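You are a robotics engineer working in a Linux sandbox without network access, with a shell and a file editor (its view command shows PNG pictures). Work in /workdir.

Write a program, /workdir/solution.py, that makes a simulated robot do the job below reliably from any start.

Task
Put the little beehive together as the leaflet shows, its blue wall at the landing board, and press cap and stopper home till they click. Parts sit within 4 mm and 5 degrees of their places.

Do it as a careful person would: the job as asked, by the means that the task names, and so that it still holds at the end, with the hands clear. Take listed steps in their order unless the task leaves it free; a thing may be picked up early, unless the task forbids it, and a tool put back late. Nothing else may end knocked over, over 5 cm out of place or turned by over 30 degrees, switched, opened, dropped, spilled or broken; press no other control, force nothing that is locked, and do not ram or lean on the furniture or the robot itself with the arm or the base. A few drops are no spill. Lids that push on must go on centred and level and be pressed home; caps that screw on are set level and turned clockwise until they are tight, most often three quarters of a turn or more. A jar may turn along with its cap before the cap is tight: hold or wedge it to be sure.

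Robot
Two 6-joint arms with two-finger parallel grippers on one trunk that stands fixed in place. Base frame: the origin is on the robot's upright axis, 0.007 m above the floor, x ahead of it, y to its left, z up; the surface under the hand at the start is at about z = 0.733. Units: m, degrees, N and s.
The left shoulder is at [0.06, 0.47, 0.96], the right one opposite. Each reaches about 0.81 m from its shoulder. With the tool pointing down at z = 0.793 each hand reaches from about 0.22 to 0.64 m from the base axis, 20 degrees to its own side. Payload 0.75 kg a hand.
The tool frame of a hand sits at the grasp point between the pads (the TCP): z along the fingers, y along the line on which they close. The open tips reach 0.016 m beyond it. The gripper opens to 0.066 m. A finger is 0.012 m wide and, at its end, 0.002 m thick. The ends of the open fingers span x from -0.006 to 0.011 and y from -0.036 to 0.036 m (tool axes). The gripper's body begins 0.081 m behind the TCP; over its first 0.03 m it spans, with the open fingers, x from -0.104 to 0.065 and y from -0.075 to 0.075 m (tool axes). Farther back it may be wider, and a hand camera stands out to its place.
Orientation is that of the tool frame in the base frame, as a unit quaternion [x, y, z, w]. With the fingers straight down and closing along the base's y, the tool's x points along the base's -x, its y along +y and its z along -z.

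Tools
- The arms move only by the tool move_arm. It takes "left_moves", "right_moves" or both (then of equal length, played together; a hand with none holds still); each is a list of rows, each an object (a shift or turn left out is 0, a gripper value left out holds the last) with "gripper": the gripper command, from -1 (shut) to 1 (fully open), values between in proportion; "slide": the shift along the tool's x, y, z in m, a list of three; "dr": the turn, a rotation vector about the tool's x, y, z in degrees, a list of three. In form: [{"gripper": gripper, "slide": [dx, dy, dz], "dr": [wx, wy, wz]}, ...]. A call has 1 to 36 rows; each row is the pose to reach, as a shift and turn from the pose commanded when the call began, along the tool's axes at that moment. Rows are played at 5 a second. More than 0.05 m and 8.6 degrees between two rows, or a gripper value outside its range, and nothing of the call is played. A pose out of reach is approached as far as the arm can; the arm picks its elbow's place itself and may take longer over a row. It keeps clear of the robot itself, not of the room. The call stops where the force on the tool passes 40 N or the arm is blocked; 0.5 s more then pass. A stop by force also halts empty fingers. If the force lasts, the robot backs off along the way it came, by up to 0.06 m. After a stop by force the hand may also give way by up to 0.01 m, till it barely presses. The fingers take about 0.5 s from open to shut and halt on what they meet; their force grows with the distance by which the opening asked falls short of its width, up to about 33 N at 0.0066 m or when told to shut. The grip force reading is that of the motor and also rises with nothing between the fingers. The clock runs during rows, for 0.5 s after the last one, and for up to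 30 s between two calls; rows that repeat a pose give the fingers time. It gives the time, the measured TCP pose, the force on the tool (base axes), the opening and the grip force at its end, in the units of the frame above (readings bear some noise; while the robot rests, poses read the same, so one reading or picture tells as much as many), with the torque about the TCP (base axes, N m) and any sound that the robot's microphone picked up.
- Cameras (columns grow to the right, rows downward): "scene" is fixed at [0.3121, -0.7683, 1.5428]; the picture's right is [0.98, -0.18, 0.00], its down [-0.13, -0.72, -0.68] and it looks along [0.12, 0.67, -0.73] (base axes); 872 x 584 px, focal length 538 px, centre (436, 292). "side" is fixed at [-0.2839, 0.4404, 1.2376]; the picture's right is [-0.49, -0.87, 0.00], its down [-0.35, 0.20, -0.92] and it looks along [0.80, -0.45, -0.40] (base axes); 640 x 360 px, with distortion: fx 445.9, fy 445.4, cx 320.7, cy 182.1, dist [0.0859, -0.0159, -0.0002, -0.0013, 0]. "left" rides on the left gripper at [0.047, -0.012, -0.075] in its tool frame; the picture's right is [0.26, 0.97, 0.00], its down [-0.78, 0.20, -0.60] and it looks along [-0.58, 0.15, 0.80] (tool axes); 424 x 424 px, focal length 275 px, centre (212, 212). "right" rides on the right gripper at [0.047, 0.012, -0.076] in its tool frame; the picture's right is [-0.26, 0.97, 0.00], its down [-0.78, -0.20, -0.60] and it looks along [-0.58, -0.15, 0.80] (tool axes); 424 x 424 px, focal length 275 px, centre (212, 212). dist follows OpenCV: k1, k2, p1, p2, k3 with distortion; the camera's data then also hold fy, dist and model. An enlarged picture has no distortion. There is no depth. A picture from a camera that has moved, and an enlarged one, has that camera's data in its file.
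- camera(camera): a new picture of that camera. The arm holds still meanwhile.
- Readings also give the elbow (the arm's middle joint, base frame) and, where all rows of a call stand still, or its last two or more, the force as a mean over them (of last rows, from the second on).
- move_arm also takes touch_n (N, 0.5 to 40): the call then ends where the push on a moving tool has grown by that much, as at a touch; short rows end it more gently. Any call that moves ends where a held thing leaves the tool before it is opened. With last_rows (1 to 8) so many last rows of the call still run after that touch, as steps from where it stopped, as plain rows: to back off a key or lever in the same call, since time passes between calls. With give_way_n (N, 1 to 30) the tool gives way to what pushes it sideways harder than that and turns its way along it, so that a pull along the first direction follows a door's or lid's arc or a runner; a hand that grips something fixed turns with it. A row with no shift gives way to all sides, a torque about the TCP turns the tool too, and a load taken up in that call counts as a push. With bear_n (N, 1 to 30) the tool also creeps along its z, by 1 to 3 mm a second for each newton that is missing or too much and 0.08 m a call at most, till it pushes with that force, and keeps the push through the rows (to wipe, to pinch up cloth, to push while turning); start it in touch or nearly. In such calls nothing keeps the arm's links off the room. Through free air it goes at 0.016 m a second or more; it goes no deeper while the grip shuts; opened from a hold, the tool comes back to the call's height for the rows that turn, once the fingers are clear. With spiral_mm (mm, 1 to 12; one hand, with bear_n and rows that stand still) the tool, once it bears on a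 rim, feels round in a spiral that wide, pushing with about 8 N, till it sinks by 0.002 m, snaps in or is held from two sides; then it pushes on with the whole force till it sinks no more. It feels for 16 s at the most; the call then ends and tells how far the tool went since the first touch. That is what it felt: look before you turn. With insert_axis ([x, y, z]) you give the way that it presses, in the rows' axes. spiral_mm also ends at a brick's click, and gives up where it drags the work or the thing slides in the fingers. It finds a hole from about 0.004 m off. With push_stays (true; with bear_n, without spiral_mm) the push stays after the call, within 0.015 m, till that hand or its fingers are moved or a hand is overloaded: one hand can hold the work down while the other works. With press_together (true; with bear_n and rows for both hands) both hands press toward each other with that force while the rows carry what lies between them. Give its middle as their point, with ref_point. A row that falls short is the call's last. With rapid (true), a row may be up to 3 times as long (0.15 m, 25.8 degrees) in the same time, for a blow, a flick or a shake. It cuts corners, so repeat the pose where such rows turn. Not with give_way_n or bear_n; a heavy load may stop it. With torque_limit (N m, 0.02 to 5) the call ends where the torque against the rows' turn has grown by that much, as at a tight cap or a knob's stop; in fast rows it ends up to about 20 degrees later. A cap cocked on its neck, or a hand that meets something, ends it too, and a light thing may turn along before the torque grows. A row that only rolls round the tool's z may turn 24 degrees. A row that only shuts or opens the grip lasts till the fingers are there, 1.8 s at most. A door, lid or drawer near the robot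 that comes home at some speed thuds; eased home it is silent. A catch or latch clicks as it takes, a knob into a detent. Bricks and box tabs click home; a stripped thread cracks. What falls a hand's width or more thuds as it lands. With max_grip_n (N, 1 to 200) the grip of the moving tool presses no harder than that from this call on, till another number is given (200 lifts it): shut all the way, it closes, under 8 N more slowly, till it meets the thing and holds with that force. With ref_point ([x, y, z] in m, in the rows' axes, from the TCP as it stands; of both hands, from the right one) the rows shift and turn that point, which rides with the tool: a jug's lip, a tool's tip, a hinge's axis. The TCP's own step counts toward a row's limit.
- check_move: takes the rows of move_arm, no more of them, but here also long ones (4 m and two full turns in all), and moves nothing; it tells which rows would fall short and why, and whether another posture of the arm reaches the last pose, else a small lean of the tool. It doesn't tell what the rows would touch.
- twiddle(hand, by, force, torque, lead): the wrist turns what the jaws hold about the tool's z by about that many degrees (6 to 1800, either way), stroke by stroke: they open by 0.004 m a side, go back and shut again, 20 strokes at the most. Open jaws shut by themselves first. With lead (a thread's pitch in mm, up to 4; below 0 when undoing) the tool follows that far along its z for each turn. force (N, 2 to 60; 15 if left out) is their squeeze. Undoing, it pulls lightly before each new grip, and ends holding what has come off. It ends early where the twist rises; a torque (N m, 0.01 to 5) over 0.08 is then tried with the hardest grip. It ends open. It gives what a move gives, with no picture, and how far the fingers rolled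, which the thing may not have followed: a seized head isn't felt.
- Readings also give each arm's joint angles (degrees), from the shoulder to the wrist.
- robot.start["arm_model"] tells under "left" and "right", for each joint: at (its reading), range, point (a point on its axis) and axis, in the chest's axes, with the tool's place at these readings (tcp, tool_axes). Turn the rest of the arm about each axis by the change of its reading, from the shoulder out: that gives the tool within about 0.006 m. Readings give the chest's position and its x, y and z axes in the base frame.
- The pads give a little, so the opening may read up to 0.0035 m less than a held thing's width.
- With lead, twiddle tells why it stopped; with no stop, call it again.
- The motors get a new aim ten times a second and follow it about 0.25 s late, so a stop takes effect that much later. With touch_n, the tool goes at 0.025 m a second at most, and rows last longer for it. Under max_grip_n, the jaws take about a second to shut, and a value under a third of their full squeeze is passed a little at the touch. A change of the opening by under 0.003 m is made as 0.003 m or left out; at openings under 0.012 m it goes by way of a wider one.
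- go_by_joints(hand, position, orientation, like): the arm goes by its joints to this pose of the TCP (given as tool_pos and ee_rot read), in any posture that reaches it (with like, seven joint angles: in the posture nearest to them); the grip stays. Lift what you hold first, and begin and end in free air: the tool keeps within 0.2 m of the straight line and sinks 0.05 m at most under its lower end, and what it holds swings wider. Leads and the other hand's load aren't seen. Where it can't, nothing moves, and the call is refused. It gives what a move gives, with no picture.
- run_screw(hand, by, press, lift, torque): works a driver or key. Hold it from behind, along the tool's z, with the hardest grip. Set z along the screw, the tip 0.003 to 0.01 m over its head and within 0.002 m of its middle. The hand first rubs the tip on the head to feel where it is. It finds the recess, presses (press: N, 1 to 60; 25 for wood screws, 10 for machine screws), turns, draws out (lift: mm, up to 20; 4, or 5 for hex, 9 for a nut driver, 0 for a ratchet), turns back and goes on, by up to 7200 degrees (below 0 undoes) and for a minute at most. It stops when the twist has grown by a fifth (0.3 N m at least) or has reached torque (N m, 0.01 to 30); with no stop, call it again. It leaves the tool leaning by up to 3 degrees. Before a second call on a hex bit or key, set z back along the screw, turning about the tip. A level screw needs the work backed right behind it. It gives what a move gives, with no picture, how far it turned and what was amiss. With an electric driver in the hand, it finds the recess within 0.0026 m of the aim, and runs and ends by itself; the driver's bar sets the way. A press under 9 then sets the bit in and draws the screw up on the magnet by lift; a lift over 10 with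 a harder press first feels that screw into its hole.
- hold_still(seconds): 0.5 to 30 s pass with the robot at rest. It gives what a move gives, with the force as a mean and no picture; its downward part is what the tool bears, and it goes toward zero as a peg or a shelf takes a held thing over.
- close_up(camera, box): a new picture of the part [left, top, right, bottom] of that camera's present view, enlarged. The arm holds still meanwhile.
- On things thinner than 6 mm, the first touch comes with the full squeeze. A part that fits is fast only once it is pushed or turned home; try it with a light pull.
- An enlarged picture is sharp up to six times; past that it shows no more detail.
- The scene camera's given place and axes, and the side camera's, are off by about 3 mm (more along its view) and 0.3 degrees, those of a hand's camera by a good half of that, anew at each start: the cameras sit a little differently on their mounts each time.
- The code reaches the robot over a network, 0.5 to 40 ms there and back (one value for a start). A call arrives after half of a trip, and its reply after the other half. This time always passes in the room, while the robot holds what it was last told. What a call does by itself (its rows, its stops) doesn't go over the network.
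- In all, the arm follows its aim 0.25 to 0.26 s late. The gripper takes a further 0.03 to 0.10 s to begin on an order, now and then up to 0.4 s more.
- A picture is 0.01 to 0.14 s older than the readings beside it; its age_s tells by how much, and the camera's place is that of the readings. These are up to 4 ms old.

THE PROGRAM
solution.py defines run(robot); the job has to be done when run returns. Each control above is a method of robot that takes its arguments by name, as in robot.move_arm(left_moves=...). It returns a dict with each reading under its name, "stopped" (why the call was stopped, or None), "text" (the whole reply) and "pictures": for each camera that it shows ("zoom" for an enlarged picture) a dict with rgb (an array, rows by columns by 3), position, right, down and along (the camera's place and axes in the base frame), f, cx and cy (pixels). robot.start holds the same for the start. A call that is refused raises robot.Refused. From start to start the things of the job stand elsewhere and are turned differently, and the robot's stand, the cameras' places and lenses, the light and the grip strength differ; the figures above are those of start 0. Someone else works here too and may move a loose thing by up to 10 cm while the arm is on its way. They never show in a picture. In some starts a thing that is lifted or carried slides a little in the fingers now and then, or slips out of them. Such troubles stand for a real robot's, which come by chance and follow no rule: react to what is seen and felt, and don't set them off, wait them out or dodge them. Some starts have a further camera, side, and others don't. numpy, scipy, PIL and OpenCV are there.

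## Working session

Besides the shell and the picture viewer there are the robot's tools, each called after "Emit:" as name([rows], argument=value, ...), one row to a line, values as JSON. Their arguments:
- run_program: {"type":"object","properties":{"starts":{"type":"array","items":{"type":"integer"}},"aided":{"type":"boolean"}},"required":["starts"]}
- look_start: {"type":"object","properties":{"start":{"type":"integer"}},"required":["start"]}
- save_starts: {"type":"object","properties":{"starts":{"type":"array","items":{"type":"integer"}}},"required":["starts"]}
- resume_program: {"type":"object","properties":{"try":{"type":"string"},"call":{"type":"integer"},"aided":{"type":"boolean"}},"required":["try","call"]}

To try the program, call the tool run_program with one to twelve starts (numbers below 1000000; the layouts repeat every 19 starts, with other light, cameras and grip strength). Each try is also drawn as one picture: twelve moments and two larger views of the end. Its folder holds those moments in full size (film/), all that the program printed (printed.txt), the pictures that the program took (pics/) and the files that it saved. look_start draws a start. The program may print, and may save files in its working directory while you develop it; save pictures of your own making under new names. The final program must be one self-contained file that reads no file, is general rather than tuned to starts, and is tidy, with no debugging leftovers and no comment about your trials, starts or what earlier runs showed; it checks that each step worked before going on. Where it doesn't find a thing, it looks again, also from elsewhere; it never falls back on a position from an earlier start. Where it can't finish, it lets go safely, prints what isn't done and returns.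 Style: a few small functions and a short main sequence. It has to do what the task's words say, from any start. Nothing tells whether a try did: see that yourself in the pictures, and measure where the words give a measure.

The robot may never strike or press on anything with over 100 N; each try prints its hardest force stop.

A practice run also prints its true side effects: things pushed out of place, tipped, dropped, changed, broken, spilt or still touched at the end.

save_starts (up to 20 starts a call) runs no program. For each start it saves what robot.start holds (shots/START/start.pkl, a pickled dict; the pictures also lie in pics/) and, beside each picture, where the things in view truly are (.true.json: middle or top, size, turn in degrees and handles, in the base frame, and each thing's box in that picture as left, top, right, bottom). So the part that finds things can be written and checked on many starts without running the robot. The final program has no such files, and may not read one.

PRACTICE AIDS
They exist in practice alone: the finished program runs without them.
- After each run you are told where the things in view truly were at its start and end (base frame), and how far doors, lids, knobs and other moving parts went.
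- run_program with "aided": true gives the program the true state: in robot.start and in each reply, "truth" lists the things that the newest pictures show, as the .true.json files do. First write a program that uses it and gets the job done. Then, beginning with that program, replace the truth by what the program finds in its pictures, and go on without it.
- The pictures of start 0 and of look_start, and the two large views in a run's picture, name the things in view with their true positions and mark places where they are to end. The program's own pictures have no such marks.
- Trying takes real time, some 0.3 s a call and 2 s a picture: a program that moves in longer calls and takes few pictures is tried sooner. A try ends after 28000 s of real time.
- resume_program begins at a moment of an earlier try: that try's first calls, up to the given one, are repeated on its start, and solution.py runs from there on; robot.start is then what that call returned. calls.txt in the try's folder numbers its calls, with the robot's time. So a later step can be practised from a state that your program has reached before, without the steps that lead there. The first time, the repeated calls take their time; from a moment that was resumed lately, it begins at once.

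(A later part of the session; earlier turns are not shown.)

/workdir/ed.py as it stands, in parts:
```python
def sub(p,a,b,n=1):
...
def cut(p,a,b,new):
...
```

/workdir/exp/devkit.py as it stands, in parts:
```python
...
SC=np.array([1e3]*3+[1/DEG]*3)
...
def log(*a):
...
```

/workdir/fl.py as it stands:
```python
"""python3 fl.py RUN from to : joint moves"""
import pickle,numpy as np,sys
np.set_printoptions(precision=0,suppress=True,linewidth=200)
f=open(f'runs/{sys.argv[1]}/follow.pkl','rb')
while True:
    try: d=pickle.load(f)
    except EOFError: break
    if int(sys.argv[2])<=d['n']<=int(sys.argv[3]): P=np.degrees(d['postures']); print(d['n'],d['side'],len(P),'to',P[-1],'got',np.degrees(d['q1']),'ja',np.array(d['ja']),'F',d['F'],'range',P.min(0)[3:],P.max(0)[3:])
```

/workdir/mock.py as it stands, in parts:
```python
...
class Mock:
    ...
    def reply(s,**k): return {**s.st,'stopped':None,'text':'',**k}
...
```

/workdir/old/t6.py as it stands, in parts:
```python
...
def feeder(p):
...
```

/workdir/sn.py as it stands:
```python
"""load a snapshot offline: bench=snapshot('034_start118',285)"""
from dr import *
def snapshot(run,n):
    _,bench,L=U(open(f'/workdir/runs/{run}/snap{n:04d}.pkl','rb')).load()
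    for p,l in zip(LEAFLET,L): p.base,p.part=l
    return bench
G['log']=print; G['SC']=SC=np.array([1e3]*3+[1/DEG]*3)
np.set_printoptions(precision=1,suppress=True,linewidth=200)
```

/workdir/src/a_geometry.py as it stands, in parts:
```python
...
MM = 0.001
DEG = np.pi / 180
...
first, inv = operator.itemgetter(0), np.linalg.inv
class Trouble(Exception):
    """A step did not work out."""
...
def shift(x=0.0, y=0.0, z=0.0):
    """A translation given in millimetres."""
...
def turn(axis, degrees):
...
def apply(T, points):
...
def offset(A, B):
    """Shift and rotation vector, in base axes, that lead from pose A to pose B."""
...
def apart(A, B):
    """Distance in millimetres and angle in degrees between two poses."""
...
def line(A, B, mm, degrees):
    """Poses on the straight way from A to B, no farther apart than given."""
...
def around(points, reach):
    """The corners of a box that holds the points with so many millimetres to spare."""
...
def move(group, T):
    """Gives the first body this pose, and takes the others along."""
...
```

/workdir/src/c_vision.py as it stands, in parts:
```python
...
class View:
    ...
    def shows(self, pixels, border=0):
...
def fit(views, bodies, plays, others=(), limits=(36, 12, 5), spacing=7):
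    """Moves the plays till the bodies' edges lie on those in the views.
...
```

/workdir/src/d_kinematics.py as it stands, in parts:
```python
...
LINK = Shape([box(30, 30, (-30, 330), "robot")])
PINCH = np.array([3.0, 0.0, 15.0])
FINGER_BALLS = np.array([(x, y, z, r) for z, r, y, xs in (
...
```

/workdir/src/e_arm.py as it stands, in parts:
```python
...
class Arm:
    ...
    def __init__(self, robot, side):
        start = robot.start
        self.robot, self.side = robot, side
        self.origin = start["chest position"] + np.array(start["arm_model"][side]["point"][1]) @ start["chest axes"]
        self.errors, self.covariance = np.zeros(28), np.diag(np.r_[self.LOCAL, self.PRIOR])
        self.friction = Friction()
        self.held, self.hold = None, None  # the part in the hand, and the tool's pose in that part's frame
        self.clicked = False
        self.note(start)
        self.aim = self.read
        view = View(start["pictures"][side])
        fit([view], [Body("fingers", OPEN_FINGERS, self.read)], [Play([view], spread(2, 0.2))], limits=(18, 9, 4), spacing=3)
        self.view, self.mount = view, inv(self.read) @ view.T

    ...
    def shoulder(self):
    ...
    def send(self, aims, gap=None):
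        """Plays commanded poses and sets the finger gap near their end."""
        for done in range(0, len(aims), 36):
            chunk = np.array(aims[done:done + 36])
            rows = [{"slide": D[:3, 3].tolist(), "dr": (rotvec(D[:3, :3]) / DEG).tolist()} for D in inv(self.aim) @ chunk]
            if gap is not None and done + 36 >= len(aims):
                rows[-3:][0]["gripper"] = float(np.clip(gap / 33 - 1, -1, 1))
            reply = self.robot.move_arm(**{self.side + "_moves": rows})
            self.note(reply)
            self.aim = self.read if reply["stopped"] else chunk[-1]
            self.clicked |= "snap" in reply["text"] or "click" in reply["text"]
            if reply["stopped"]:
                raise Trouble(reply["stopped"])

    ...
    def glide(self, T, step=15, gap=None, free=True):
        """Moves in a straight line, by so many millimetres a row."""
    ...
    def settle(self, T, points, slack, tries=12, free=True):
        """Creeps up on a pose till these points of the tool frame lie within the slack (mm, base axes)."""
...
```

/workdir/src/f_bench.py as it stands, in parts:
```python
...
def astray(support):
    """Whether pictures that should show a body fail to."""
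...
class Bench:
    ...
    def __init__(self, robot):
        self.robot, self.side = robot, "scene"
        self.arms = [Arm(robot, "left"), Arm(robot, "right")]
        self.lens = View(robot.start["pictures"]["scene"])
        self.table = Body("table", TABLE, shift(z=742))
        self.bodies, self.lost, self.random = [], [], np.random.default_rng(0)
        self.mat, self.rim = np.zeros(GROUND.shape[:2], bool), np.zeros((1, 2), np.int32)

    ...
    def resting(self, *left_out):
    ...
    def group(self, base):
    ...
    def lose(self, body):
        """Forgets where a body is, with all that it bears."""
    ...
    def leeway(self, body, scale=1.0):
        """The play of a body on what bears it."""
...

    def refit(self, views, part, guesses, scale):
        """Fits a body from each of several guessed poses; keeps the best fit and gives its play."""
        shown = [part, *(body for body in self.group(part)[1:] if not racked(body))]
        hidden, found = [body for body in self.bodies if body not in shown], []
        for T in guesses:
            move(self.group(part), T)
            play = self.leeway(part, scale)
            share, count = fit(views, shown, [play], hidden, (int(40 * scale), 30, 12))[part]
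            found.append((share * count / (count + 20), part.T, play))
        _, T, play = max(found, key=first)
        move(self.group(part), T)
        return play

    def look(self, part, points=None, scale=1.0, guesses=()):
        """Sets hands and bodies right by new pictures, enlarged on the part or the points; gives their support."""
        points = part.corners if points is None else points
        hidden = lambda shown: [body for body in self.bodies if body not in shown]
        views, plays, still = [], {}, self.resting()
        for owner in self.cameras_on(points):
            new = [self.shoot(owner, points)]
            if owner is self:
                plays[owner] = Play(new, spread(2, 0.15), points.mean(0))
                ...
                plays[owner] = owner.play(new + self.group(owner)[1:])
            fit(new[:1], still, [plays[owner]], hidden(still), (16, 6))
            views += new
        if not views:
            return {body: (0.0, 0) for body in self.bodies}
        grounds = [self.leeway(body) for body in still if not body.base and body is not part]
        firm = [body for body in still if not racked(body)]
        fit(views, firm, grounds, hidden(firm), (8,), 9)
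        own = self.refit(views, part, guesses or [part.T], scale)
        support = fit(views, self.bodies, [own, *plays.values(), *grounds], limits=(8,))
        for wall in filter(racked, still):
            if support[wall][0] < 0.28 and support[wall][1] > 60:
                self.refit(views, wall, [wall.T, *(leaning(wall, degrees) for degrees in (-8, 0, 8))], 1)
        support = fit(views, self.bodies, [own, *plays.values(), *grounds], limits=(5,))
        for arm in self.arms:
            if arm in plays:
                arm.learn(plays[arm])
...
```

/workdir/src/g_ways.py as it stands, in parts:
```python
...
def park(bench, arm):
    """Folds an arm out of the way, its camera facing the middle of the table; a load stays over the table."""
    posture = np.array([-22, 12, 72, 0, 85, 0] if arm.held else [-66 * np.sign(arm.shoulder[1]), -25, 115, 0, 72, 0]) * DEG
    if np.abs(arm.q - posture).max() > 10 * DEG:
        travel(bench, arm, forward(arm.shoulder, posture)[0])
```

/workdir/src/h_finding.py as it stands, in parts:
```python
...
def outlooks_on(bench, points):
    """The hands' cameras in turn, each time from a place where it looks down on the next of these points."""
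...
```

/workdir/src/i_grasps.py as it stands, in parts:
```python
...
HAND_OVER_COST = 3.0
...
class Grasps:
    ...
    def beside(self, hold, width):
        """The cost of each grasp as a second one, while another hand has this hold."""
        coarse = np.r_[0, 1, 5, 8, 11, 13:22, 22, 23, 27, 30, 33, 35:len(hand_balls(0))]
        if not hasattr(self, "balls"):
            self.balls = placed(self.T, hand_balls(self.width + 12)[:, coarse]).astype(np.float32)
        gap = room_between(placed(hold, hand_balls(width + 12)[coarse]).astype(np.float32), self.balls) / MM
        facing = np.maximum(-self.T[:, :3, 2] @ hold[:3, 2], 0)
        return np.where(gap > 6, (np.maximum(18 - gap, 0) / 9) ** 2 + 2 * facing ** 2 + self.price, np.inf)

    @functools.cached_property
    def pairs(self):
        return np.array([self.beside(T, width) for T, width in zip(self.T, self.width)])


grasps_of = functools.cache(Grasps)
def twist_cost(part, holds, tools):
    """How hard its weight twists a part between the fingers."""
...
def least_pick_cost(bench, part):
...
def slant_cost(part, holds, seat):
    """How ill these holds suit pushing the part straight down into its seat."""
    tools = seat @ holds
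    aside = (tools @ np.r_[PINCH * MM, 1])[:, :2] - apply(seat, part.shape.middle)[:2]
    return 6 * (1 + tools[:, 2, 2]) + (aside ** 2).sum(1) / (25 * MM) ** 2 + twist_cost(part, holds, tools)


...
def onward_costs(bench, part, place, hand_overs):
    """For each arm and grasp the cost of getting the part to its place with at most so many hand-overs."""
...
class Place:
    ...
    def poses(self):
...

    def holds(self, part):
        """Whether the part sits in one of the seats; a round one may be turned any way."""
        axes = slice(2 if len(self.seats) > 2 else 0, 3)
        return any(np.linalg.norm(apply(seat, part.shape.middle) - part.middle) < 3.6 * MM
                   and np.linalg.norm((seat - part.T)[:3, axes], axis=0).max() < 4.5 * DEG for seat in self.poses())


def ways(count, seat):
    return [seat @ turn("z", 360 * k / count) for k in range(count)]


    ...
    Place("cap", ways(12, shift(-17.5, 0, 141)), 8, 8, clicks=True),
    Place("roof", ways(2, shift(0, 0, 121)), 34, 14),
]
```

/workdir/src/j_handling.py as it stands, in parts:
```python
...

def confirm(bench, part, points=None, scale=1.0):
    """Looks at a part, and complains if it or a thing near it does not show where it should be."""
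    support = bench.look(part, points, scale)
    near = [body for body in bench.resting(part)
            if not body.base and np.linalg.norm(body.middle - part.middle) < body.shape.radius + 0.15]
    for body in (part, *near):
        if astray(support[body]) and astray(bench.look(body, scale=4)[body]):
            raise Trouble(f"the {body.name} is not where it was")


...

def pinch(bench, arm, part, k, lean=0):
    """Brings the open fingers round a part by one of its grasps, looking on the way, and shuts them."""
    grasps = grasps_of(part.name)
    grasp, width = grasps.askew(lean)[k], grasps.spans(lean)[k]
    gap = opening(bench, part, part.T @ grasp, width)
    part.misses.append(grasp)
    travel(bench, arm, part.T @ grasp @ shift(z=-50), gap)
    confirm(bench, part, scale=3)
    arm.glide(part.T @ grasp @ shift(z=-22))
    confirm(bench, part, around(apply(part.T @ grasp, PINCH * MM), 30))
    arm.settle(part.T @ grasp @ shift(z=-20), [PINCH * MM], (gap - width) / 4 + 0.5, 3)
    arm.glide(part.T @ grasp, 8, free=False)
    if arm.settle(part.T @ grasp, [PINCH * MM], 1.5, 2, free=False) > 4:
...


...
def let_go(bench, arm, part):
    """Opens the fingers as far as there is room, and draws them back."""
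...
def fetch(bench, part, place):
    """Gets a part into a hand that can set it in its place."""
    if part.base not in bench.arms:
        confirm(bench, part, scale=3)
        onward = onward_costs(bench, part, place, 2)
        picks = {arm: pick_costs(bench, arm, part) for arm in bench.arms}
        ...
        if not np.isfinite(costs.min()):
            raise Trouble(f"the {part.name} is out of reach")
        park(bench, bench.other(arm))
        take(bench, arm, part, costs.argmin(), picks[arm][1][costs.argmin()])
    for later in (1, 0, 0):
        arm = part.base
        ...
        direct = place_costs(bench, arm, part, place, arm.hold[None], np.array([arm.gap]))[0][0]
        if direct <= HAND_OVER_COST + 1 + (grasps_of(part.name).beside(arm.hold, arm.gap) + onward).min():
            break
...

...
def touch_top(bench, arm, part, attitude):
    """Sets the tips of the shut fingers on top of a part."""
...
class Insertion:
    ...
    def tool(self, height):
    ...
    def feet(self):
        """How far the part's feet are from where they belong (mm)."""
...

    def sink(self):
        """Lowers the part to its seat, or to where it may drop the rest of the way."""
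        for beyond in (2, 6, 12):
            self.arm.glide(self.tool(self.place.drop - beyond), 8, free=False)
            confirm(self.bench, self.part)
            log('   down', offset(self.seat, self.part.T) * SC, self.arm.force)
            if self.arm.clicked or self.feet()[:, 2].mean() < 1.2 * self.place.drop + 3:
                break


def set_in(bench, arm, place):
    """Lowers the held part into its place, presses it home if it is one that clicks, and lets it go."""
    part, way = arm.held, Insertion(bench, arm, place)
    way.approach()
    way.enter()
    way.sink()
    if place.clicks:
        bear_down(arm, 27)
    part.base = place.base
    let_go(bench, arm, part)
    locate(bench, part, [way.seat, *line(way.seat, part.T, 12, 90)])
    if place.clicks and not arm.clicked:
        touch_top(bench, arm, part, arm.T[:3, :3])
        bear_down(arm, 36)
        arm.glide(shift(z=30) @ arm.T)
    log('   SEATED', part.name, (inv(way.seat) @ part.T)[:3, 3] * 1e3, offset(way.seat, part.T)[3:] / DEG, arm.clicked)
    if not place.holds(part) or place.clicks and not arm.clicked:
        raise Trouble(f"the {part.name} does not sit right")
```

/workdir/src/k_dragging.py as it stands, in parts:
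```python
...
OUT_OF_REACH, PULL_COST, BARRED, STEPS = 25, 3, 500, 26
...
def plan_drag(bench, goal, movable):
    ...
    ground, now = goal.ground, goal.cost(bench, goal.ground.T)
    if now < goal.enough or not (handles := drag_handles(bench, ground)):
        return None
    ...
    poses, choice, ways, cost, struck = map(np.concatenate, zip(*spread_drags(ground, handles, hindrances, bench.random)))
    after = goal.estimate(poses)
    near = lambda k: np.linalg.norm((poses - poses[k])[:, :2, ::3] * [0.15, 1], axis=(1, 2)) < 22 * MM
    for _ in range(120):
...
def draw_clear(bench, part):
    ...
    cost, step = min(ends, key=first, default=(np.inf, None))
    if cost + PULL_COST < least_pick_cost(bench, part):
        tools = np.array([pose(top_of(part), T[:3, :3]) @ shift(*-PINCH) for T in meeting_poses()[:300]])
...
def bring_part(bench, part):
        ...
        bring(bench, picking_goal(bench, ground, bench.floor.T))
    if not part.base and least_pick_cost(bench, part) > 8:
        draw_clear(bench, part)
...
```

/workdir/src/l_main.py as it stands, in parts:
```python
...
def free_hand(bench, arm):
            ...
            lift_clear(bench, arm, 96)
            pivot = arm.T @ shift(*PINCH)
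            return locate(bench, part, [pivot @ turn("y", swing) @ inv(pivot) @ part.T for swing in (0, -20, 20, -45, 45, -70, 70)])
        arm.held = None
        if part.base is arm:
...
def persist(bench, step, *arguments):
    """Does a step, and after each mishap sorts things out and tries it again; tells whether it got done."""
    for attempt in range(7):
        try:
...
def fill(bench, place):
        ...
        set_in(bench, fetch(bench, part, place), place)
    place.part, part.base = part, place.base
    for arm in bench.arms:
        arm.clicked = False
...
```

View /workdir/v/a.jpg

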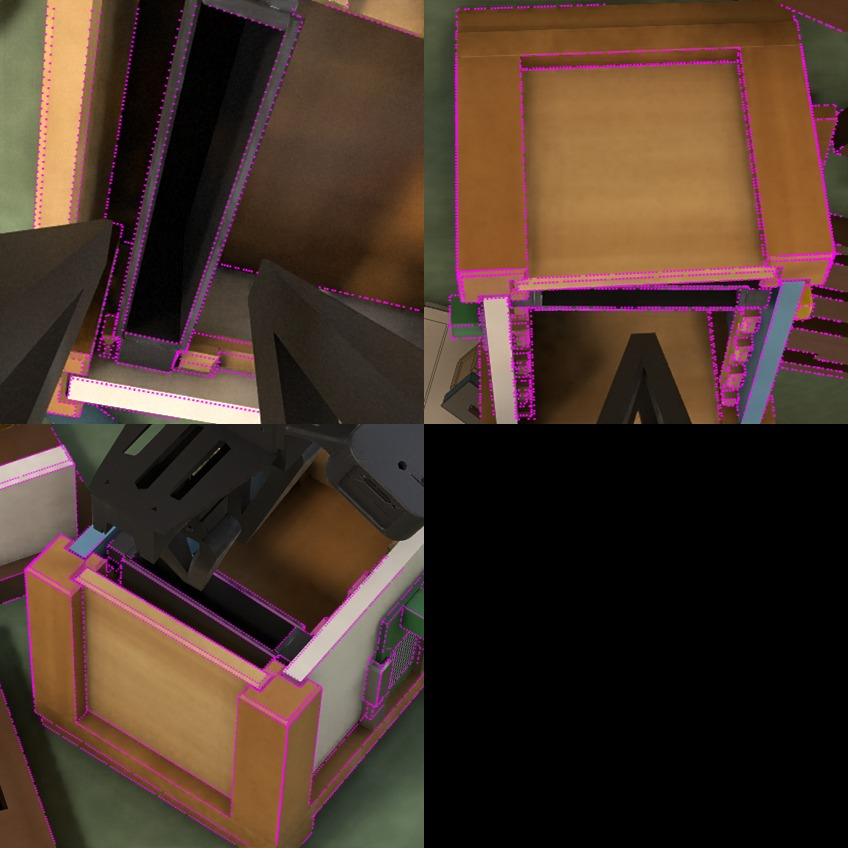

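```bash
cd /workdir && cat runs/034*/log.txt | grep "\] look" | awk '{for(i=1;i<=NF;i++) if($i~/^0\.[0-9]+\/[0-9]+$/){split($i,a,"/"); if(a[1]<0.25&&a[2]>30) print $4,$5,$i}}' | cut -c1-30 | tr '\n' ';'; cat > /tmp/e.py <<'EOF'
from ed import *
sub(G,'''[-66 * np.sign(arm.shoulder[1]), -25, 115, 0, 72, 0]''','''[-66 * np.sign(arm.shoulder[1]), -13, 103, 0, 72, 0]''')
# sounds
sub(E,'''        self.clicked = False
''','''        self.clicked = self.thudded = False
''')
sub(E,'''            if reply["stopped"]:
''','''            self.thudded |= "thud" in reply["text"]
            if reply["stopped"]:
''')
# favoured pose
sub(F,'''    def refit(self, views, part, guesses, scale):
        """Fits a body from each of several guessed poses; keeps the best fit and gives its play."""''','''    def refit(self, views, part, guesses, scale, seats=()):
        """Fits a body from each of several guessed poses, and snugly in each seat; keeps the best fit and gives its play."""''')
sub(F,'''        for T in guesses:
            move(self.group(part), T)
            play = self.leeway(part, scale)
            share, count = fit(views, shown, [play], hidden, (int(40 * scale), 30, 12))[part]
            found.append((share * count / (count + 20), part.T, play))''','''        for T, leeway, favour in [*((T, scale, 1) for T in guesses), *((T, 0.7, 1.08) for T in seats)]:
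            move(self.group(part), T)
            play = self.leeway(part, leeway)
            share, count = fit(views, shown, [play], hidden, (int(40 * leeway), int(min(20 * leeway + 10, 30)), 12))[part]
            found.append((favour * share * count / (count + 20), part.T, play))''')
sub(F,'''scale=1.0, guesses=()):''','''scale=1.0, guesses=(), seats=()):''')
sub(F,'''guesses or [part.T], scale)''','''guesses or [part.T], scale, seats)''')
# grasps
sub(I,'''    return 6 * (1 + tools[:, 2, 2]) + (aside ** 2).sum(1) / (25 * MM) ** 2 + twist_cost(part, holds, tools)''',
'''    blind = ("slide" in part.name) & ((holds @ np.r_[LENS * MM, 1])[:, 1] > -20 * MM)  # the wall would hide the rails
    return 6 * (1 + tools[:, 2, 2]) + (aside ** 2).sum(1) / (25 * MM) ** 2 + twist_cost(part, holds, tools) + 7 * blind''')
sub(D,'''PINCH = np.array([3.0, 0.0, 15.0])''','''PINCH, LENS = np.array([3.0, 0.0, 15.0]), np.array([47.0, 0.0, -75.0])''')
sub(I,'''    @functools.cached_property
    def pairs''','''    def slippage_cost(self, hold):
        """The cost of a hold for having crept away from the places that are good to pinch."""
        away = np.linalg.norm(self.at[:, :3, 3] - apply(hold, PINCH * MM), axis=1).min() / MM
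        return min(0.5 * max(away - 3, 0) ** 2, 12)

    @functools.cached_property
    def pairs''')
cut(I,'''    def holds(self, part):''','''def ways(count''','''    def holds(self, part):
        """Whether the part sits in one of the seats; a round one may be turned any way, and the slab is loose in its feeder."""
        axes, slack = slice(2 if len(self.seats) > 2 else 0, 3), (9 if self.name == "slab" else 3.8) * MM
        return any(np.linalg.norm(apply(seat, part.shape.middle) - part.middle) < slack
                   and (apply(part.T, self.feet) - apply(seat, self.feet))[:, 2].max() < 1.1 * slack
                   and np.linalg.norm((seat - part.T)[:3, axes], axis=0).max() < 4.8 * DEG for seat in self.poses())


''')
sub(I,'''ways(2, shift(0, 0, 121)), 34, 14)''','''ways(2, shift(0, 0, 122.5)), 32.5, 12.5)''')
# handling
cut(J,'''def confirm(''','''def pinch(''','''def look_among(bench, part, guesses, seats=()):
    """Looks which of several guessed poses a part has; gives its support."""
    return bench.look(part, around(np.vstack([apply(T, part.shape.corners) for T in guesses]), 0), 3, guesses, seats)[part]


def swings(arm, hold):
    """The poses that a part may have come to by sliding and swinging between the fingers."""
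    return [arm.T @ shift(*PINCH) @ turn("y", swing) @ shift(z=min(abs(swing), 3)) @ shift(*-PINCH) @ inv(hold)
            for swing in (0, -15, 15, -32, 32, -50, 50, -70, 70)]


def confirm(bench, part, points=None, scale=1.0):
    """Looks at a part, and complains if it or a thing near it does not show where it should be."""
    before = part.base.hold if part.base in bench.arms else None
    support = bench.look(part, points, scale)
    if before is not None:
        slipped = lambda: max(np.divide(apart(before @ shift(*PINCH), part.base.hold @ shift(*PINCH)), (5, 8))) > 1
        if slipped() or support[part][0] < 0.2 and support[part][1] > 30:
            support[part] = look_among(bench, part, [part.T, *swings(part.base, before)])
        if slipped():
            raise Trouble(f"the {part.name} has shifted in the fingers")
    near = [body for body in bench.resting(part)
            if not body.base and np.linalg.norm(body.middle - part.middle) < body.shape.radius + 0.15]
    for body in (part, *near):
        if astray(support[body]) and astray(bench.look(body, scale=4)[body]):
            raise Trouble(f"the {body.name} is not where it was")


def locate(bench, part, guesses):
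    look_among(bench, part, guesses)
    confirm(bench, part, scale=2)


''')
sub(L,'''            pivot = arm.T @ shift(*PINCH)
            return locate(bench, part, [pivot @ turn("y", swing) @ inv(pivot) @ part.T for swing in (0, -20, 20, -45, 45, -70, 70)])
''','''            return locate(bench, part, swings(arm, arm.hold))
''')
sub(L,'range(7)','range(10)')
sub(J,'''onward_costs(bench, part, place, 2)''','''onward_costs(bench, part, place, 3)''')
sub(J,'''for later in (1, 0, 0):''','''for later in (2, 1, 0, 0):''')
sub(J,'''            raise Trouble(f"the {part.name} is out of reach")''','''            bench.urgency *= 2
            raise Trouble(f"the {part.name} is out of reach")''')
sub(J,'''        if direct <= HAND_OVER_COST + 1 + (grasps_of(part.name).beside(arm.hold, arm.gap) + onward).min():''',
'''        if direct + grasps.slippage_cost(arm.hold) <= HAND_OVER_COST + 1 + (grasps.beside(arm.hold, arm.gap) + onward).min():''')
sub(J,'''    """Gets a part into a hand that can set it in its place."""
''','''    """Gets a part into a hand that can set it in its place."""
    grasps = grasps_of(part.name)
''')
sub(F,'''        self.mat, self.rim =''','''        self.urgency = 1  # how much it is worth to draw things nearer
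        self.mat, self.rim =''')
sub(K,'''    if now < goal.enough or not''','''    if now * bench.urgency < goal.enough or not''')
sub(K,'''    after = goal.estimate(poses)
''','''    cost, after = cost / bench.urgency, goal.estimate(poses)
''')
sub(K,'''least_pick_cost(bench, part) > 8:''','''least_pick_cost(bench, part) * bench.urgency > 8:''')
sub(K,'''    if cost + PULL_COST < least''','''    if cost + PULL_COST / bench.urgency < least''')
sub(L,'''    place.part, part.base = part, place.base
''','''    place.part, part.base, bench.urgency = part, place.base, 1
''')
cut(J,'''    def sink(self):''','''def set_in(''','''    def sink(self):
        """Lowers the part to its seat, or to where it may drop the rest of the way; where it sticks, it is eased and aimed anew."""
        arm, drop = self.arm, self.place.drop
        for beyond in (2, 4, 7, 12):
            arm.glide(self.tool(drop - beyond), 8, free=False)
            confirm(self.bench, self.part)
            height = self.feet()[:, 2].max()
            log('   down', offset(self.seat, self.part.T) * SC, self.arm.force, height)
            if arm.clicked or height < 1.2 * drop + 3 + 3 * self.place.clicks or beyond == 12:
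                break
            arm.glide(self.tool(height + 3), 4, free=False)
            arm.settle(self.tool(height + 2), apply(inv(arm.hold), self.place.feet), (0.7, 0.7, 3), 4, free=False)

    def check(self):
        """Looks whether the part that was let go has stayed, from elsewhere too if it hardly shows."""
        bench, part = self.bench, self.part
        if self.arm.thudded:
            bench.lose(part)
            raise Trouble(f"the {part.name} has fallen")
        guesses = [self.seat, *line(self.seat, part.T, 12, 90)]
        if look_among(bench, part, guesses, [self.seat])[1] < 50 or not self.place.holds(part):
            for _ in outlooks_on(bench, [part.middle]):
                look_among(bench, part, guesses, [self.seat])
                confirm(bench, part, scale=0.5)
        confirm(bench, part, scale=0.5)


''')
sub(J,'''    part.base = place.base
    let_go(bench, arm, part)
    locate(bench, part, [way.seat, *line(way.seat, part.T, 12, 90)])
    if place.clicks and not arm.clicked:
        touch_top(bench, arm, part, arm.T[:3, :3])''','''    part.base, arm.thudded, attitude = place.base, False, arm.T[:3, :3]
    let_go(bench, arm, part)
    way.check()
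    if place.clicks and not arm.clicked:
        touch_top(bench, arm, part, attitude)''')
EOF
PYTHONPATH=$PYTHONPATH:/workdir python3 /tmp/e.py; cat ed.py; sed -n '329,371p' src/h_finding.py
```

```text
yellow slide 0.13/37;roof 0.01/953 0.01/953;roof 0.00/781 0.00/781;roof 0.00/478 0.00/478;yellow slide 0.24/822;yellow slide 0.24/495;wall rack 0.19/447;wall rack 0.22/554;green slide 0.15/480;green slide 0.16/373;def sub(p,a,b,n=1):
    s=open(p).read(); assert a in s,(p,a); open(p,'w').write(s.replace(a,b) if n==0 else s.replace(a,b,n))
def cut(p,a,b,new):
    s=open(p).read(); i=s.index(a); j=s.index(b,i) if b else len(s); open(p,'w').write(s[:i]+new+s[j:])
A,B,C,D,E,F,G,H,I,J,K,L=['src/%s.py'%n for n in 'a_geometry b_parts c_vision d_kinematics e_arm f_bench g_ways h_finding i_grasps j_handling k_dragging l_main'.split()]
def find_lost(bench):
    """Searches for the things that are lost, first about where they were last, from as many places as it takes."""
    searches = [Search(bench, group, fallen=True) for group in bench.lost]
    spots = [group[0].middle * [1, 1, 0] + bench.table.T[:3, 3] + bench.random.normal(size=3) * [stray, stray, 0]
             for stray in (0, 0.1, 0.15) for group in bench.lost]
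    owners = itertools.chain([bench], outlooks_on(bench, spots), outlooks(bench))
    while searches and (owner := next(owners, None)):
        look_for(bench, owner, searches)
    bench.lost = [group for group in bench.lost if group[0] not in bench.bodies]


def take_stock(bench):
    """Checks that things are where they are thought to be, large ones first, and searches for those that are not."""
    for arm in bench.arms:
        park(bench, arm)
    things = sorted(bench.resting(*(place.part for place in LEAFLET)), key=lambda body: -body.shape.radius)
    support = bench.look(things[0], around([body.middle for body in things], 50)) if things else {}
    for body in things:
        if body in bench.bodies and support[body][0] < 0.2 and astray(bench.look(body, scale=4)[body]):
            bench.lose(body)
            if body.shape.radius > 0.1:
                look_for(bench, bench, [Search(bench, bench.lost[-1], fallen=True)])
    find_lost(bench)


def survey(bench):
    """Finds everything on the table."""
    bench.bodies, bench.lost = [], []
    for name in ("floor", "roof", "crown board", "wall rack", "frame rack", "holder", "feeder",
                 "yellow slide", "green slide", "cage", "stopper", "cap"):
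        ground = Body(name, SHAPES[name], shift(x=450))
        bench.lost.append([ground, *(Body(kind, SHAPES[kind], ground.T @ seat, ground) for kind, seat in STOCK.get(name, ()))])
    searches = [Search(bench, group, fallen=False) for group in bench.lost]
    for arm in bench.arms:
        park(bench, arm)
    look_for(bench, bench, searches)
    if bench.bodies:
        level_table(bench)
    for arm in outlooks(bench):
        look_for(bench, arm, searches)
    bench.lost = [group for group in bench.lost if group[0] not in bench.bodies]
    for body in bench.bodies:
        bench.mat |= footprint(body.shape, [body.T])
```

```bash
cd /workdir && cat > /tmp/e.py <<'EOF'
from ed import *
sub(J,'''            for _ in outlooks_on(bench, [part.middle]):''','''            park(bench, self.arm)
            for _ in outlooks_on(bench, [part.middle]):''')
EOF
PYTHONPATH=$PYTHONPATH:/workdir python3 /tmp/e.py; cat > mk <<'EOF'
#!/bin/bash
# build dev version and run two mocks
export OMP_NUM_THREADS=1 OPENBLAS_NUM_THREADS=1; python3 build.py exp/devkit.py exp/go.py
python3 mock2.py ${1:-5} > /tmp/m1.txt 2>&1 & python3 mock2.py ${2:-12} > /tmp/m2.txt 2>&1; wait; tail -n 5 /tmp/m1.txt; tail -n 5 /tmp/m2.txt
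EOF
cat > sm <<'EOF'
#!/bin/bash
# sm RUN: one line a start
for d in runs/$1_start*; do echo -n "${d##*start}"; awk '/SNAP FILL/{printf " %s:", $5} /SNAP TIDY/{printf " tidy:"} /  mouth/{printf "m"} /  down/{printf "d"} /PINCH/{printf "p"} /PRINT [^m]/{printf "!"} /TOUCH_TOP/{printf "T"} /DRAGGED/{printf "D"} /SET_ASIDE/{printf "A"} /thud/{printf "(thud)"} /leant/{printf "L"} /passed its limit/{printf "F"} /out of reach, app/{printf "R"}' $d/log.txt; echo; done
EOF
chmod +x mk sm; ./mk 2 4
```

```text
missing []
the cage is out of reach
the cage is out of reach
the cage is out of reach
the cage is out of reach
missing ['cage', 'stopper', 'cap']
```

Emit:
run_program(starts=[121,122,123,124,125,126,127])

```text
start 121: the program ran to its end; ended at 383 s after 378 calls; force stops 0; side effects: none; picture: runs/035_start121/film.png
truly, at the start (base frame, m): hive floor middle [0.607, -0.083, 0.804], turned -87.0 degrees; blue front wall middle [0.604, 0.178, 0.795], turned -82.0 degrees; white back wall middle [0.653, 0.185, 0.795], turned -82.0 degrees; end wall middle [0.558, 0.172, 0.795], turned -82.0 degrees; end wall middle [0.517, 0.166, 0.795], turned -82.0 degrees; yellow entrance slide middle [0.383, 0.046, 0.739], turned -63.0 degrees; green vent slide middle [0.509, -0.2, 0.752], turned -143.0 degrees; comb frame middle [0.392, 0.35, 0.785], turned -82.0 degrees; comb frame middle [0.399, 0.306, 0.785], turned -82.0 degrees; comb frame middle [0.405, 0.263, 0.785], turned -82.0 degrees; comb frame middle [0.411, 0.219, 0.785], turned -82.0 degrees; black feeder middle [0.418, 0.173, 0.785], turned -82.0 degrees; sugar slab middle [0.425, 0.127, 0.78], turned -82.0 degrees; crown board middle [0.458, -0.413, 0.748], turned -80.0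 degrees; queen cage middle [0.469, -0.102, 0.771], turned -143.0 degrees; hive roof middle [0.668, -0.403, 0.77], turned -75.0 degrees
truly, at the end (base frame, m): hive floor middle [0.607, -0.083, 0.804], turned -87.0 degrees; blue front wall middle [0.604, 0.178, 0.795], turned -82.0 degrees; white back wall middle [0.653, 0.185, 0.795], turned -82.0 degrees; end wall middle [0.558, 0.172, 0.795], turned -82.0 degrees; end wall middle [0.517, 0.166, 0.795], turned -82.0 degrees; yellow entrance slide middle [0.383, 0.046, 0.739], turned -63.0 degrees; green vent slide middle [0.509, -0.2, 0.752], turned -143.0 degrees; comb frame middle [0.392, 0.35, 0.785], turned -82.0 degrees; comb frame middle [0.399, 0.306, 0.785], turned -82.0 degrees; comb frame middle [0.405, 0.263, 0.785], turned -82.0 degrees; comb frame middle [0.411, 0.219, 0.785], turned -82.0 degrees; black feeder middle [0.418, 0.173, 0.785], turned -82.0 degrees; sugar slab middle [0.425, 0.127, 0.78], turned -82.0 degrees; crown board middle [0.517, -0.63, 0.748], turned -80.0 degrees; queen cage middle [0.469, -0.102, 0.771], turned -143.0 degrees; hive roof middle [0.639, -0.477, 0.77], turned -71.0 degrees
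the fingers missed the roof
the fingers missed the roof
the fingers missed the roof
the fingers missed the roof
the fingers missed the roof
the fingers missed the roof
the fingers missed the roof
the fingers missed the roof
the fingers missed the roof
the fingers missed the roof
missing ['white wall', 'blue wall', 'end wall']

start 122: the program ran to its end; ended at 1568 s after 1793 calls; force stops 0; side effects: none; picture: runs/035_start122/film.png
truly, at the start (base frame, m): hive floor middle [0.627, -0.104, 0.807], turned -95.0 degrees; blue front wall middle [0.659, 0.184, 0.798], turned -93.0 degrees; white back wall middle [0.709, 0.181, 0.798], turned -93.0 degrees; end wall middle [0.613, 0.186, 0.798], turned -93.0 degrees; end wall middle [0.571, 0.188, 0.798], turned -93.0 degrees; yellow entrance slide middle [0.389, -0.208, 0.742], turned -158.0 degrees; green vent slide middle [0.354, -0.081, 0.742], turned -117.0 degrees; comb frame middle [0.42, 0.259, 0.788], turned -96.0 degrees; comb frame middle [0.415, 0.215, 0.788], turned -96.0 degrees; comb frame middle [0.41, 0.171, 0.788], turned -96.0 degrees; comb frame middle [0.406, 0.128, 0.788], turned -96.0 degrees; black feeder middle [0.4, 0.081, 0.788], turned -96.0 degrees; sugar slab middle [0.395, 0.035, 0.783], turned -96.0 degrees; crown board middle [0.426, -0.406, 0.751], turned -79.0 degrees; queen cage middle [0.474, -0.161, 0.774], turned -70.0 degrees; hive roof middle [0.653, -0.393, 0.773], turned -70.0 degrees
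truly, at the end (base frame, m): hive floor middle [0.485, -0.39, 0.807], turned -84.0 degrees; blue front wall middle [0.436, -0.396, 0.822], turned -84.0 degrees; white back wall middle [0.561, -0.382, 0.822], turned 96.0 degrees; end wall middle [0.488, -0.288, 0.822], turned -174.0 degrees; end wall middle [0.51, -0.489, 0.822], turned -174.0 degrees; yellow entrance slide middle [0.422, -0.398, 0.809], turned -84.0 degrees; green vent slide middle [0.576, -0.38, 0.809], turned 96.0 degrees; comb frame middle [0.492, -0.32, 0.822], turned -84.0 degrees; comb frame middle [0.503, -0.423, 0.822], turned -84.0 degrees; comb frame middle [0.496, -0.355, 0.822], turned -84.0 degrees; comb frame middle [0.499, -0.389, 0.822], turned -84.0 degrees; black feeder middle [0.508, -0.459, 0.822], turned 96.0 degrees; sugar slab middle [0.51, -0.458, 0.821], turned 96.0 degrees; crown board middle [0.499, -0.389, 0.876], turned -84.0 degrees; queen cage middle [0.498, -0.372, 0.852], turned 78.0 degrees; hive roof middle [0.499, -0.388, 0.896], turned 96.0 degrees
the roof is not where it was
the fingers do not get round the roof
stopped in row 1 (right hand): the held thing left the tool; the commanded pose is now the
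the end wall has shifted in the fingers
the roof has shifted in the fingers
missing []

start 123: the program ran to its end; ended at 1214 s after 1476 calls; force stops 0; side effects: none; picture: runs/035_start123/film.png
truly, at the start (base frame, m): hive floor middle [0.52, -0.213, 0.811], turned -109.0 degrees; blue front wall middle [0.621, 0.023, 0.802], turned -109.0 degrees; white back wall middle [0.669, 0.007, 0.802], turned -109.0 degrees; end wall middle [0.578, 0.038, 0.802], turned -109.0 degrees; end wall middle [0.538, 0.052, 0.802], turned -109.0 degrees; yellow entrance slide middle [0.381, -0.17, 0.747], turned -24.0 degrees; green vent slide middle [0.353, -0.349, 0.747], turned 48.0 degrees; comb frame middle [0.423, 0.198, 0.792], turned -101.0 degrees; comb frame middle [0.415, 0.155, 0.792], turned -101.0 degrees; comb frame middle [0.406, 0.112, 0.792], turned -101.0 degrees; comb frame middle [0.398, 0.069, 0.792], turned -101.0 degrees; black feeder middle [0.665, 0.212, 0.786], turned 108.0 degrees; sugar slab middle [0.38, -0.023, 0.788], turned -101.0 degrees; crown board middle [0.284, -0.443, 0.755], turned -102.0 degrees; queen cage middle [0.25, -0.168, 0.779], turned 6.0 degrees; hive roof middle [0.501, -0.495, 0.778], turned -100.0 degrees
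truly, at the end (base frame, m): hive floor middle [0.438, -0.226, 0.811], turned -86.0 degrees; blue front wall middle [0.389, -0.229, 0.826], turned -86.0 degrees; white back wall middle [0.514, -0.22, 0.826], turned 94.0 degrees; end wall middle [0.445, -0.124, 0.826], turned -176.0 degrees; end wall middle [0.459, -0.325, 0.826], turned -176.0 degrees; yellow entrance slide middle [0.374, -0.229, 0.814], turned -86.0 degrees; green vent slide middle [0.529, -0.219, 0.814], turned 94.0 degrees; comb frame middle [0.447, -0.154, 0.826], turned -86.0 degrees; comb frame middle [0.454, -0.26, 0.826], turned -86.0 degrees; comb frame middle [0.449, -0.189, 0.826], turned -86.0 degrees; comb frame middle [0.45, -0.225, 0.826], turned 94.0 degrees; black feeder middle [0.455, -0.294, 0.826], turned 94.0 degrees; sugar slab middle [0.456, -0.293, 0.826], turned -86.0 degrees; crown board middle [0.452, -0.225, 0.88], turned -86.0 degrees; queen cage middle [0.451, -0.208, 0.857], turned -33.0 degrees; hive roof middle [0.452, -0.225, 0.901], turned -86.0 degrees
the fingers do not get round the end wall
missing []

start 124: the program ran to its end; ended at 1330 s after 1634 calls; force stops 0; side effects: none; picture: runs/035_start124/film.png
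truly, at the start (base frame, m): hive floor middle [0.581, -0.206, 0.81], turned 81.0 degrees; blue front wall middle [0.632, 0.101, 0.801], turned -100.0 degrees; white back wall middle [0.681, 0.092, 0.801], turned -100.0 degrees; end wall middle [0.587, 0.109, 0.801], turned -100.0 degrees; end wall middle [0.545, 0.116, 0.801], turned -100.0 degrees; yellow entrance slide middle [0.35, -0.243, 0.761], turned 92.0 degrees; green vent slide middle [0.435, -0.035, 0.746], turned 50.0 degrees; comb frame middle [0.414, 0.263, 0.791], turned -84.0 degrees; comb frame middle [0.419, 0.22, 0.791], turned -84.0 degrees; comb frame middle [0.424, 0.176, 0.791], turned -84.0 degrees; comb frame middle [0.429, 0.132, 0.791], turned -84.0 degrees; black feeder middle [0.434, 0.085, 0.791], turned -84.0 degrees; sugar slab middle [0.439, 0.04, 0.787], turned -84.0 degrees; crown board middle [0.425, -0.481, 0.754], turned -111.0 degrees; queen cage middle [0.423, -0.292, 0.778], turned 41.0 degrees; hive roof middle [0.624, -0.498, 0.777], turned -89.0 degrees
truly, at the end (base frame, m): hive floor middle [0.52, -0.24, 0.81], turned 92.0 degrees; blue front wall middle [0.57, -0.238, 0.825], turned 92.0 degrees; white back wall middle [0.444, -0.242, 0.825], turned -88.0 degrees; end wall middle [0.511, -0.342, 0.825], turned -178.0 degrees; end wall middle [0.503, -0.139, 0.825], turned -178.0 degrees; yellow entrance slide middle [0.584, -0.238, 0.813], turned 92.0 degrees; green vent slide middle [0.429, -0.243, 0.813], turned -88.0 degrees; comb frame middle [0.507, -0.24, 0.825], turned -88.0 degrees; comb frame middle [0.509, -0.275, 0.825], turned -88.0 degrees; comb frame middle [0.507, -0.205, 0.825], turned -88.0 degrees; comb frame middle [0.509, -0.31, 0.825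], turned -88.0 degrees; black feeder middle [0.503, -0.17, 0.825], turned 92.0 degrees; sugar slab middle [0.505, -0.169, 0.825], turned -88.0 degrees; crown board middle [0.508, -0.24, 0.879], turned 92.0 degrees; queen cage middle [0.508, -0.257, 0.856], turned 31.0 degrees; hive roof middle [0.507, -0.241, 0.9], turned 92.0 degrees
the blue wall has shifted in the fingers
the fingers do not get round the slab
stopped in row 7 (right hand): the held thing left the tool; the commanded pose is now the
the frame has shifted in the fingers
missing []

start 125: the program ran to its end; ended at 478 s after 589 calls; force stops 0; side effects: none; picture: runs/035_start125/film.png
truly, at the start (base frame, m): hive floor middle [0.594, -0.09, 0.806], turned -127.0 degrees; blue front wall middle [0.766, 0.121, 0.797], turned -123.0 degrees; white back wall middle [0.808, 0.093, 0.797], turned -123.0 degrees; end wall middle [0.728, 0.146, 0.797], turned -123.0 degrees; end wall middle [0.692, 0.169, 0.797], turned -123.0 degrees; yellow entrance slide middle [0.414, -0.212, 0.747], turned 126.0 degrees; green vent slide middle [0.528, 0.047, 0.741], turned 96.0 degrees; comb frame middle [0.671, 0.323, 0.787], turned -126.0 degrees; comb frame middle [0.645, 0.287, 0.787], turned -126.0 degrees; comb frame middle [0.619, 0.252, 0.787], turned -126.0 degrees; comb frame middle [0.593, 0.216, 0.787], turned -126.0 degrees; black feeder middle [0.566, 0.178, 0.787], turned -126.0 degrees; sugar slab middle [0.539, 0.141, 0.782], turned -126.0 degrees; crown board middle [0.243, -0.262, 0.75], turned -115.0 degrees; queen cage middle [0.383, 0.041, 0.773], turned 149.0 degrees; hive roof middle [0.413, -0.391, 0.772], turned -139.0 degrees
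truly, at the end (base frame, m): hive floor middle [0.441, -0.24, 0.806], turned -108.0 degrees; blue front wall middle [0.793, 0.156, 0.797], turned -119.0 degrees; white back wall middle [0.836, 0.132, 0.797], turned -119.0 degrees; end wall middle [0.74, 0.185, 0.797], turned -119.0 degrees; end wall middle [0.7, 0.202, 0.803], turned -118.0 degrees; yellow entrance slide middle [0.619, -0.402, 0.747], turned 127.0 degrees; green vent slide middle [0.528, 0.047, 0.741], turned 96.0 degrees; comb frame middle [0.671, 0.323, 0.787], turned -126.0 degrees; comb frame middle [0.645, 0.287, 0.787], turned -126.0 degrees; comb frame middle [0.619, 0.252, 0.787], turned -126.0 degrees; comb frame middle [0.593, 0.216, 0.787], turned -126.0 degrees; black feeder middle [0.566, 0.178, 0.787], turned -126.0 degrees; sugar slab middle [0.539, 0.141, 0.782], turned -126.0 degrees; crown board middle [0.243, -0.262, 0.75], turned -115.0 degrees; queen cage middle [0.383, 0.041, 0.773], turned 149.0 degrees; hive roof middle [0.409, -0.529, 0.772], turned 176.0 degrees
the fingers do not get round the end wall
the white wall is out of reach
the white wall is out of reach
the white wall is out of reach
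the white wall is out of reach
the white wall is out of reach
the white wall is out of reach
the white wall is out of reach
the white wall is out of reach
the white wall is out of reach
missing ['white wall', 'blue wall', 'end wall']

start 126: the program ran to its end; ended at 1051 s after 1277 calls; force stops 0; side effects: none; picture: runs/035_start126/film.png
truly, at the start (base frame, m): hive floor middle [0.524, -0.162, 0.8], turned -85.0 degrees; blue front wall middle [0.576, 0.139, 0.791], turned -74.0 degrees; white back wall middle [0.624, 0.152, 0.791], turned -74.0 degrees; end wall middle [0.531, 0.126, 0.791], turned -74.0 degrees; end wall middle [0.491, 0.114, 0.791], turned -74.0 degrees; yellow entrance slide middle [0.496, -0.352, 0.736], turned -59.0 degrees; green vent slide middle [0.379, -0.085, 0.736], turned -67.0 degrees; comb frame middle [0.362, 0.234, 0.781], turned -103.0 degrees; comb frame middle [0.352, 0.191, 0.781], turned -103.0 degrees; comb frame middle [0.342, 0.148, 0.781], turned -103.0 degrees; comb frame middle [0.332, 0.106, 0.781], turned -103.0 degrees; black feeder middle [0.321, 0.06, 0.781], turned -103.0 degrees; sugar slab middle [0.311, 0.015, 0.777], turned -103.0 degrees; crown board middle [0.287, -0.439, 0.744], turned -93.0 degrees; queen cage middle [0.325, -0.29, 0.768], turned 40.0 degrees; hive roof middle [0.546, -0.553, 0.767], turned 12.0 degrees
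truly, at the end (base frame, m): hive floor middle [0.46, -0.265, 0.8], turned -84.0 degrees; blue front wall middle [0.41, -0.27, 0.815], turned -84.0 degrees; white back wall middle [0.536, -0.258, 0.815], turned 96.0 degrees; end wall middle [0.464, -0.164, 0.815], turned -174.0 degrees; end wall middle [0.483, -0.365, 0.815], turned 6.0 degrees; yellow entrance slide middle [0.396, -0.272, 0.803], turned -84.0 degrees; green vent slide middle [0.55, -0.256, 0.803], turned 96.0 degrees; comb frame middle [0.466, -0.195, 0.815], turned -84.0 degrees; comb frame middle [0.478, -0.298, 0.815], turned -85.0 degrees; comb frame middle [0.469, -0.229, 0.815], turned 95.0 degrees; comb frame middle [0.474, -0.264, 0.815], turned 95.0 degrees; black feeder middle [0.481, -0.334, 0.815], turned 95.0 degrees; sugar slab middle [0.484, -0.332, 0.815], turned -85.0 degrees; crown board middle [0.474, -0.263, 0.869], turned -84.0 degrees; queen cage middle [0.473, -0.245, 0.846], turned 31.0 degrees; hive roof middle [0.474, -0.264, 0.89], turned 96.0 degrees
the frame has shifted in the fingers
the frame has shifted in the fingers
missing []

start 127: the program ran to its end; ended at 1273 s after 1572 calls; force stops 0; side effects: none; picture: runs/035_start127/film.png
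truly, at the start (base frame, m): hive floor middle [0.605, -0.05, 0.804], turned 110.0 degrees; blue front wall middle [0.563, 0.238, 0.795], turned -84.0 degrees; white back wall middle [0.612, 0.243, 0.795], turned -84.0 degrees; end wall middle [0.517, 0.233, 0.795], turned -84.0 degrees; end wall middle [0.475, 0.228, 0.795], turned -84.0 degrees; yellow entrance slide middle [0.43, -0.015, 0.74], turned -170.0 degrees; green vent slide middle [0.357, -0.214, 0.74], turned 95.0 degrees; comb frame middle [0.349, 0.307, 0.785], turned -82.0 degrees; comb frame middle [0.356, 0.263, 0.785], turned -82.0 degrees; comb frame middle [0.362, 0.22, 0.785], turned -82.0 degrees; comb frame middle [0.368, 0.176, 0.785], turned -82.0 degrees; black feeder middle [0.374, 0.414, 0.779], turned 147.0 degrees; sugar slab middle [0.382, 0.084, 0.781], turned -82.0 degrees; crown board middle [0.429, -0.385, 0.748], turned -96.0 degrees; queen cage middle [0.594, -0.261, 0.772], turned -78.0 degrees; hive roof middle [0.643, -0.444, 0.771], turned 95.0 degrees
truly, at the end (base frame, m): hive floor middle [0.503, -0.265, 0.804], turned 88.0 degrees; blue front wall middle [0.553, -0.266, 0.819], turned 88.0 degrees; white back wall middle [0.427, -0.263, 0.819], turned -92.0 degrees; end wall middle [0.487, -0.365, 0.819], turned 178.0 degrees; end wall middle [0.493, -0.164, 0.819], turned 178.0 degrees; yellow entrance slide middle [0.567, -0.267, 0.807], turned 88.0 degrees; green vent slide middle [0.412, -0.262, 0.807], turned -92.0 degrees; comb frame middle [0.49, -0.265, 0.819], turned -91.0 degrees; comb frame middle [0.489, -0.3, 0.819], turned 89.0 degrees; comb frame middle [0.491, -0.229, 0.819], turned 89.0 degrees; comb frame middle [0.488, -0.335, 0.819],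 turned -92.0 degrees; black feeder middle [0.492, -0.195, 0.819], turned -92.0 degrees; sugar slab middle [0.492, -0.197, 0.819], turned -92.0 degrees; crown board middle [0.489, -0.265, 0.873], turned 89.0 degrees; queen cage middle [0.489, -0.283, 0.85], turned -89.0 degrees; hive roof middle [0.49, -0.265, 0.894], turned 88.0 degrees
the fingers missed the yellow slide
missing []
```

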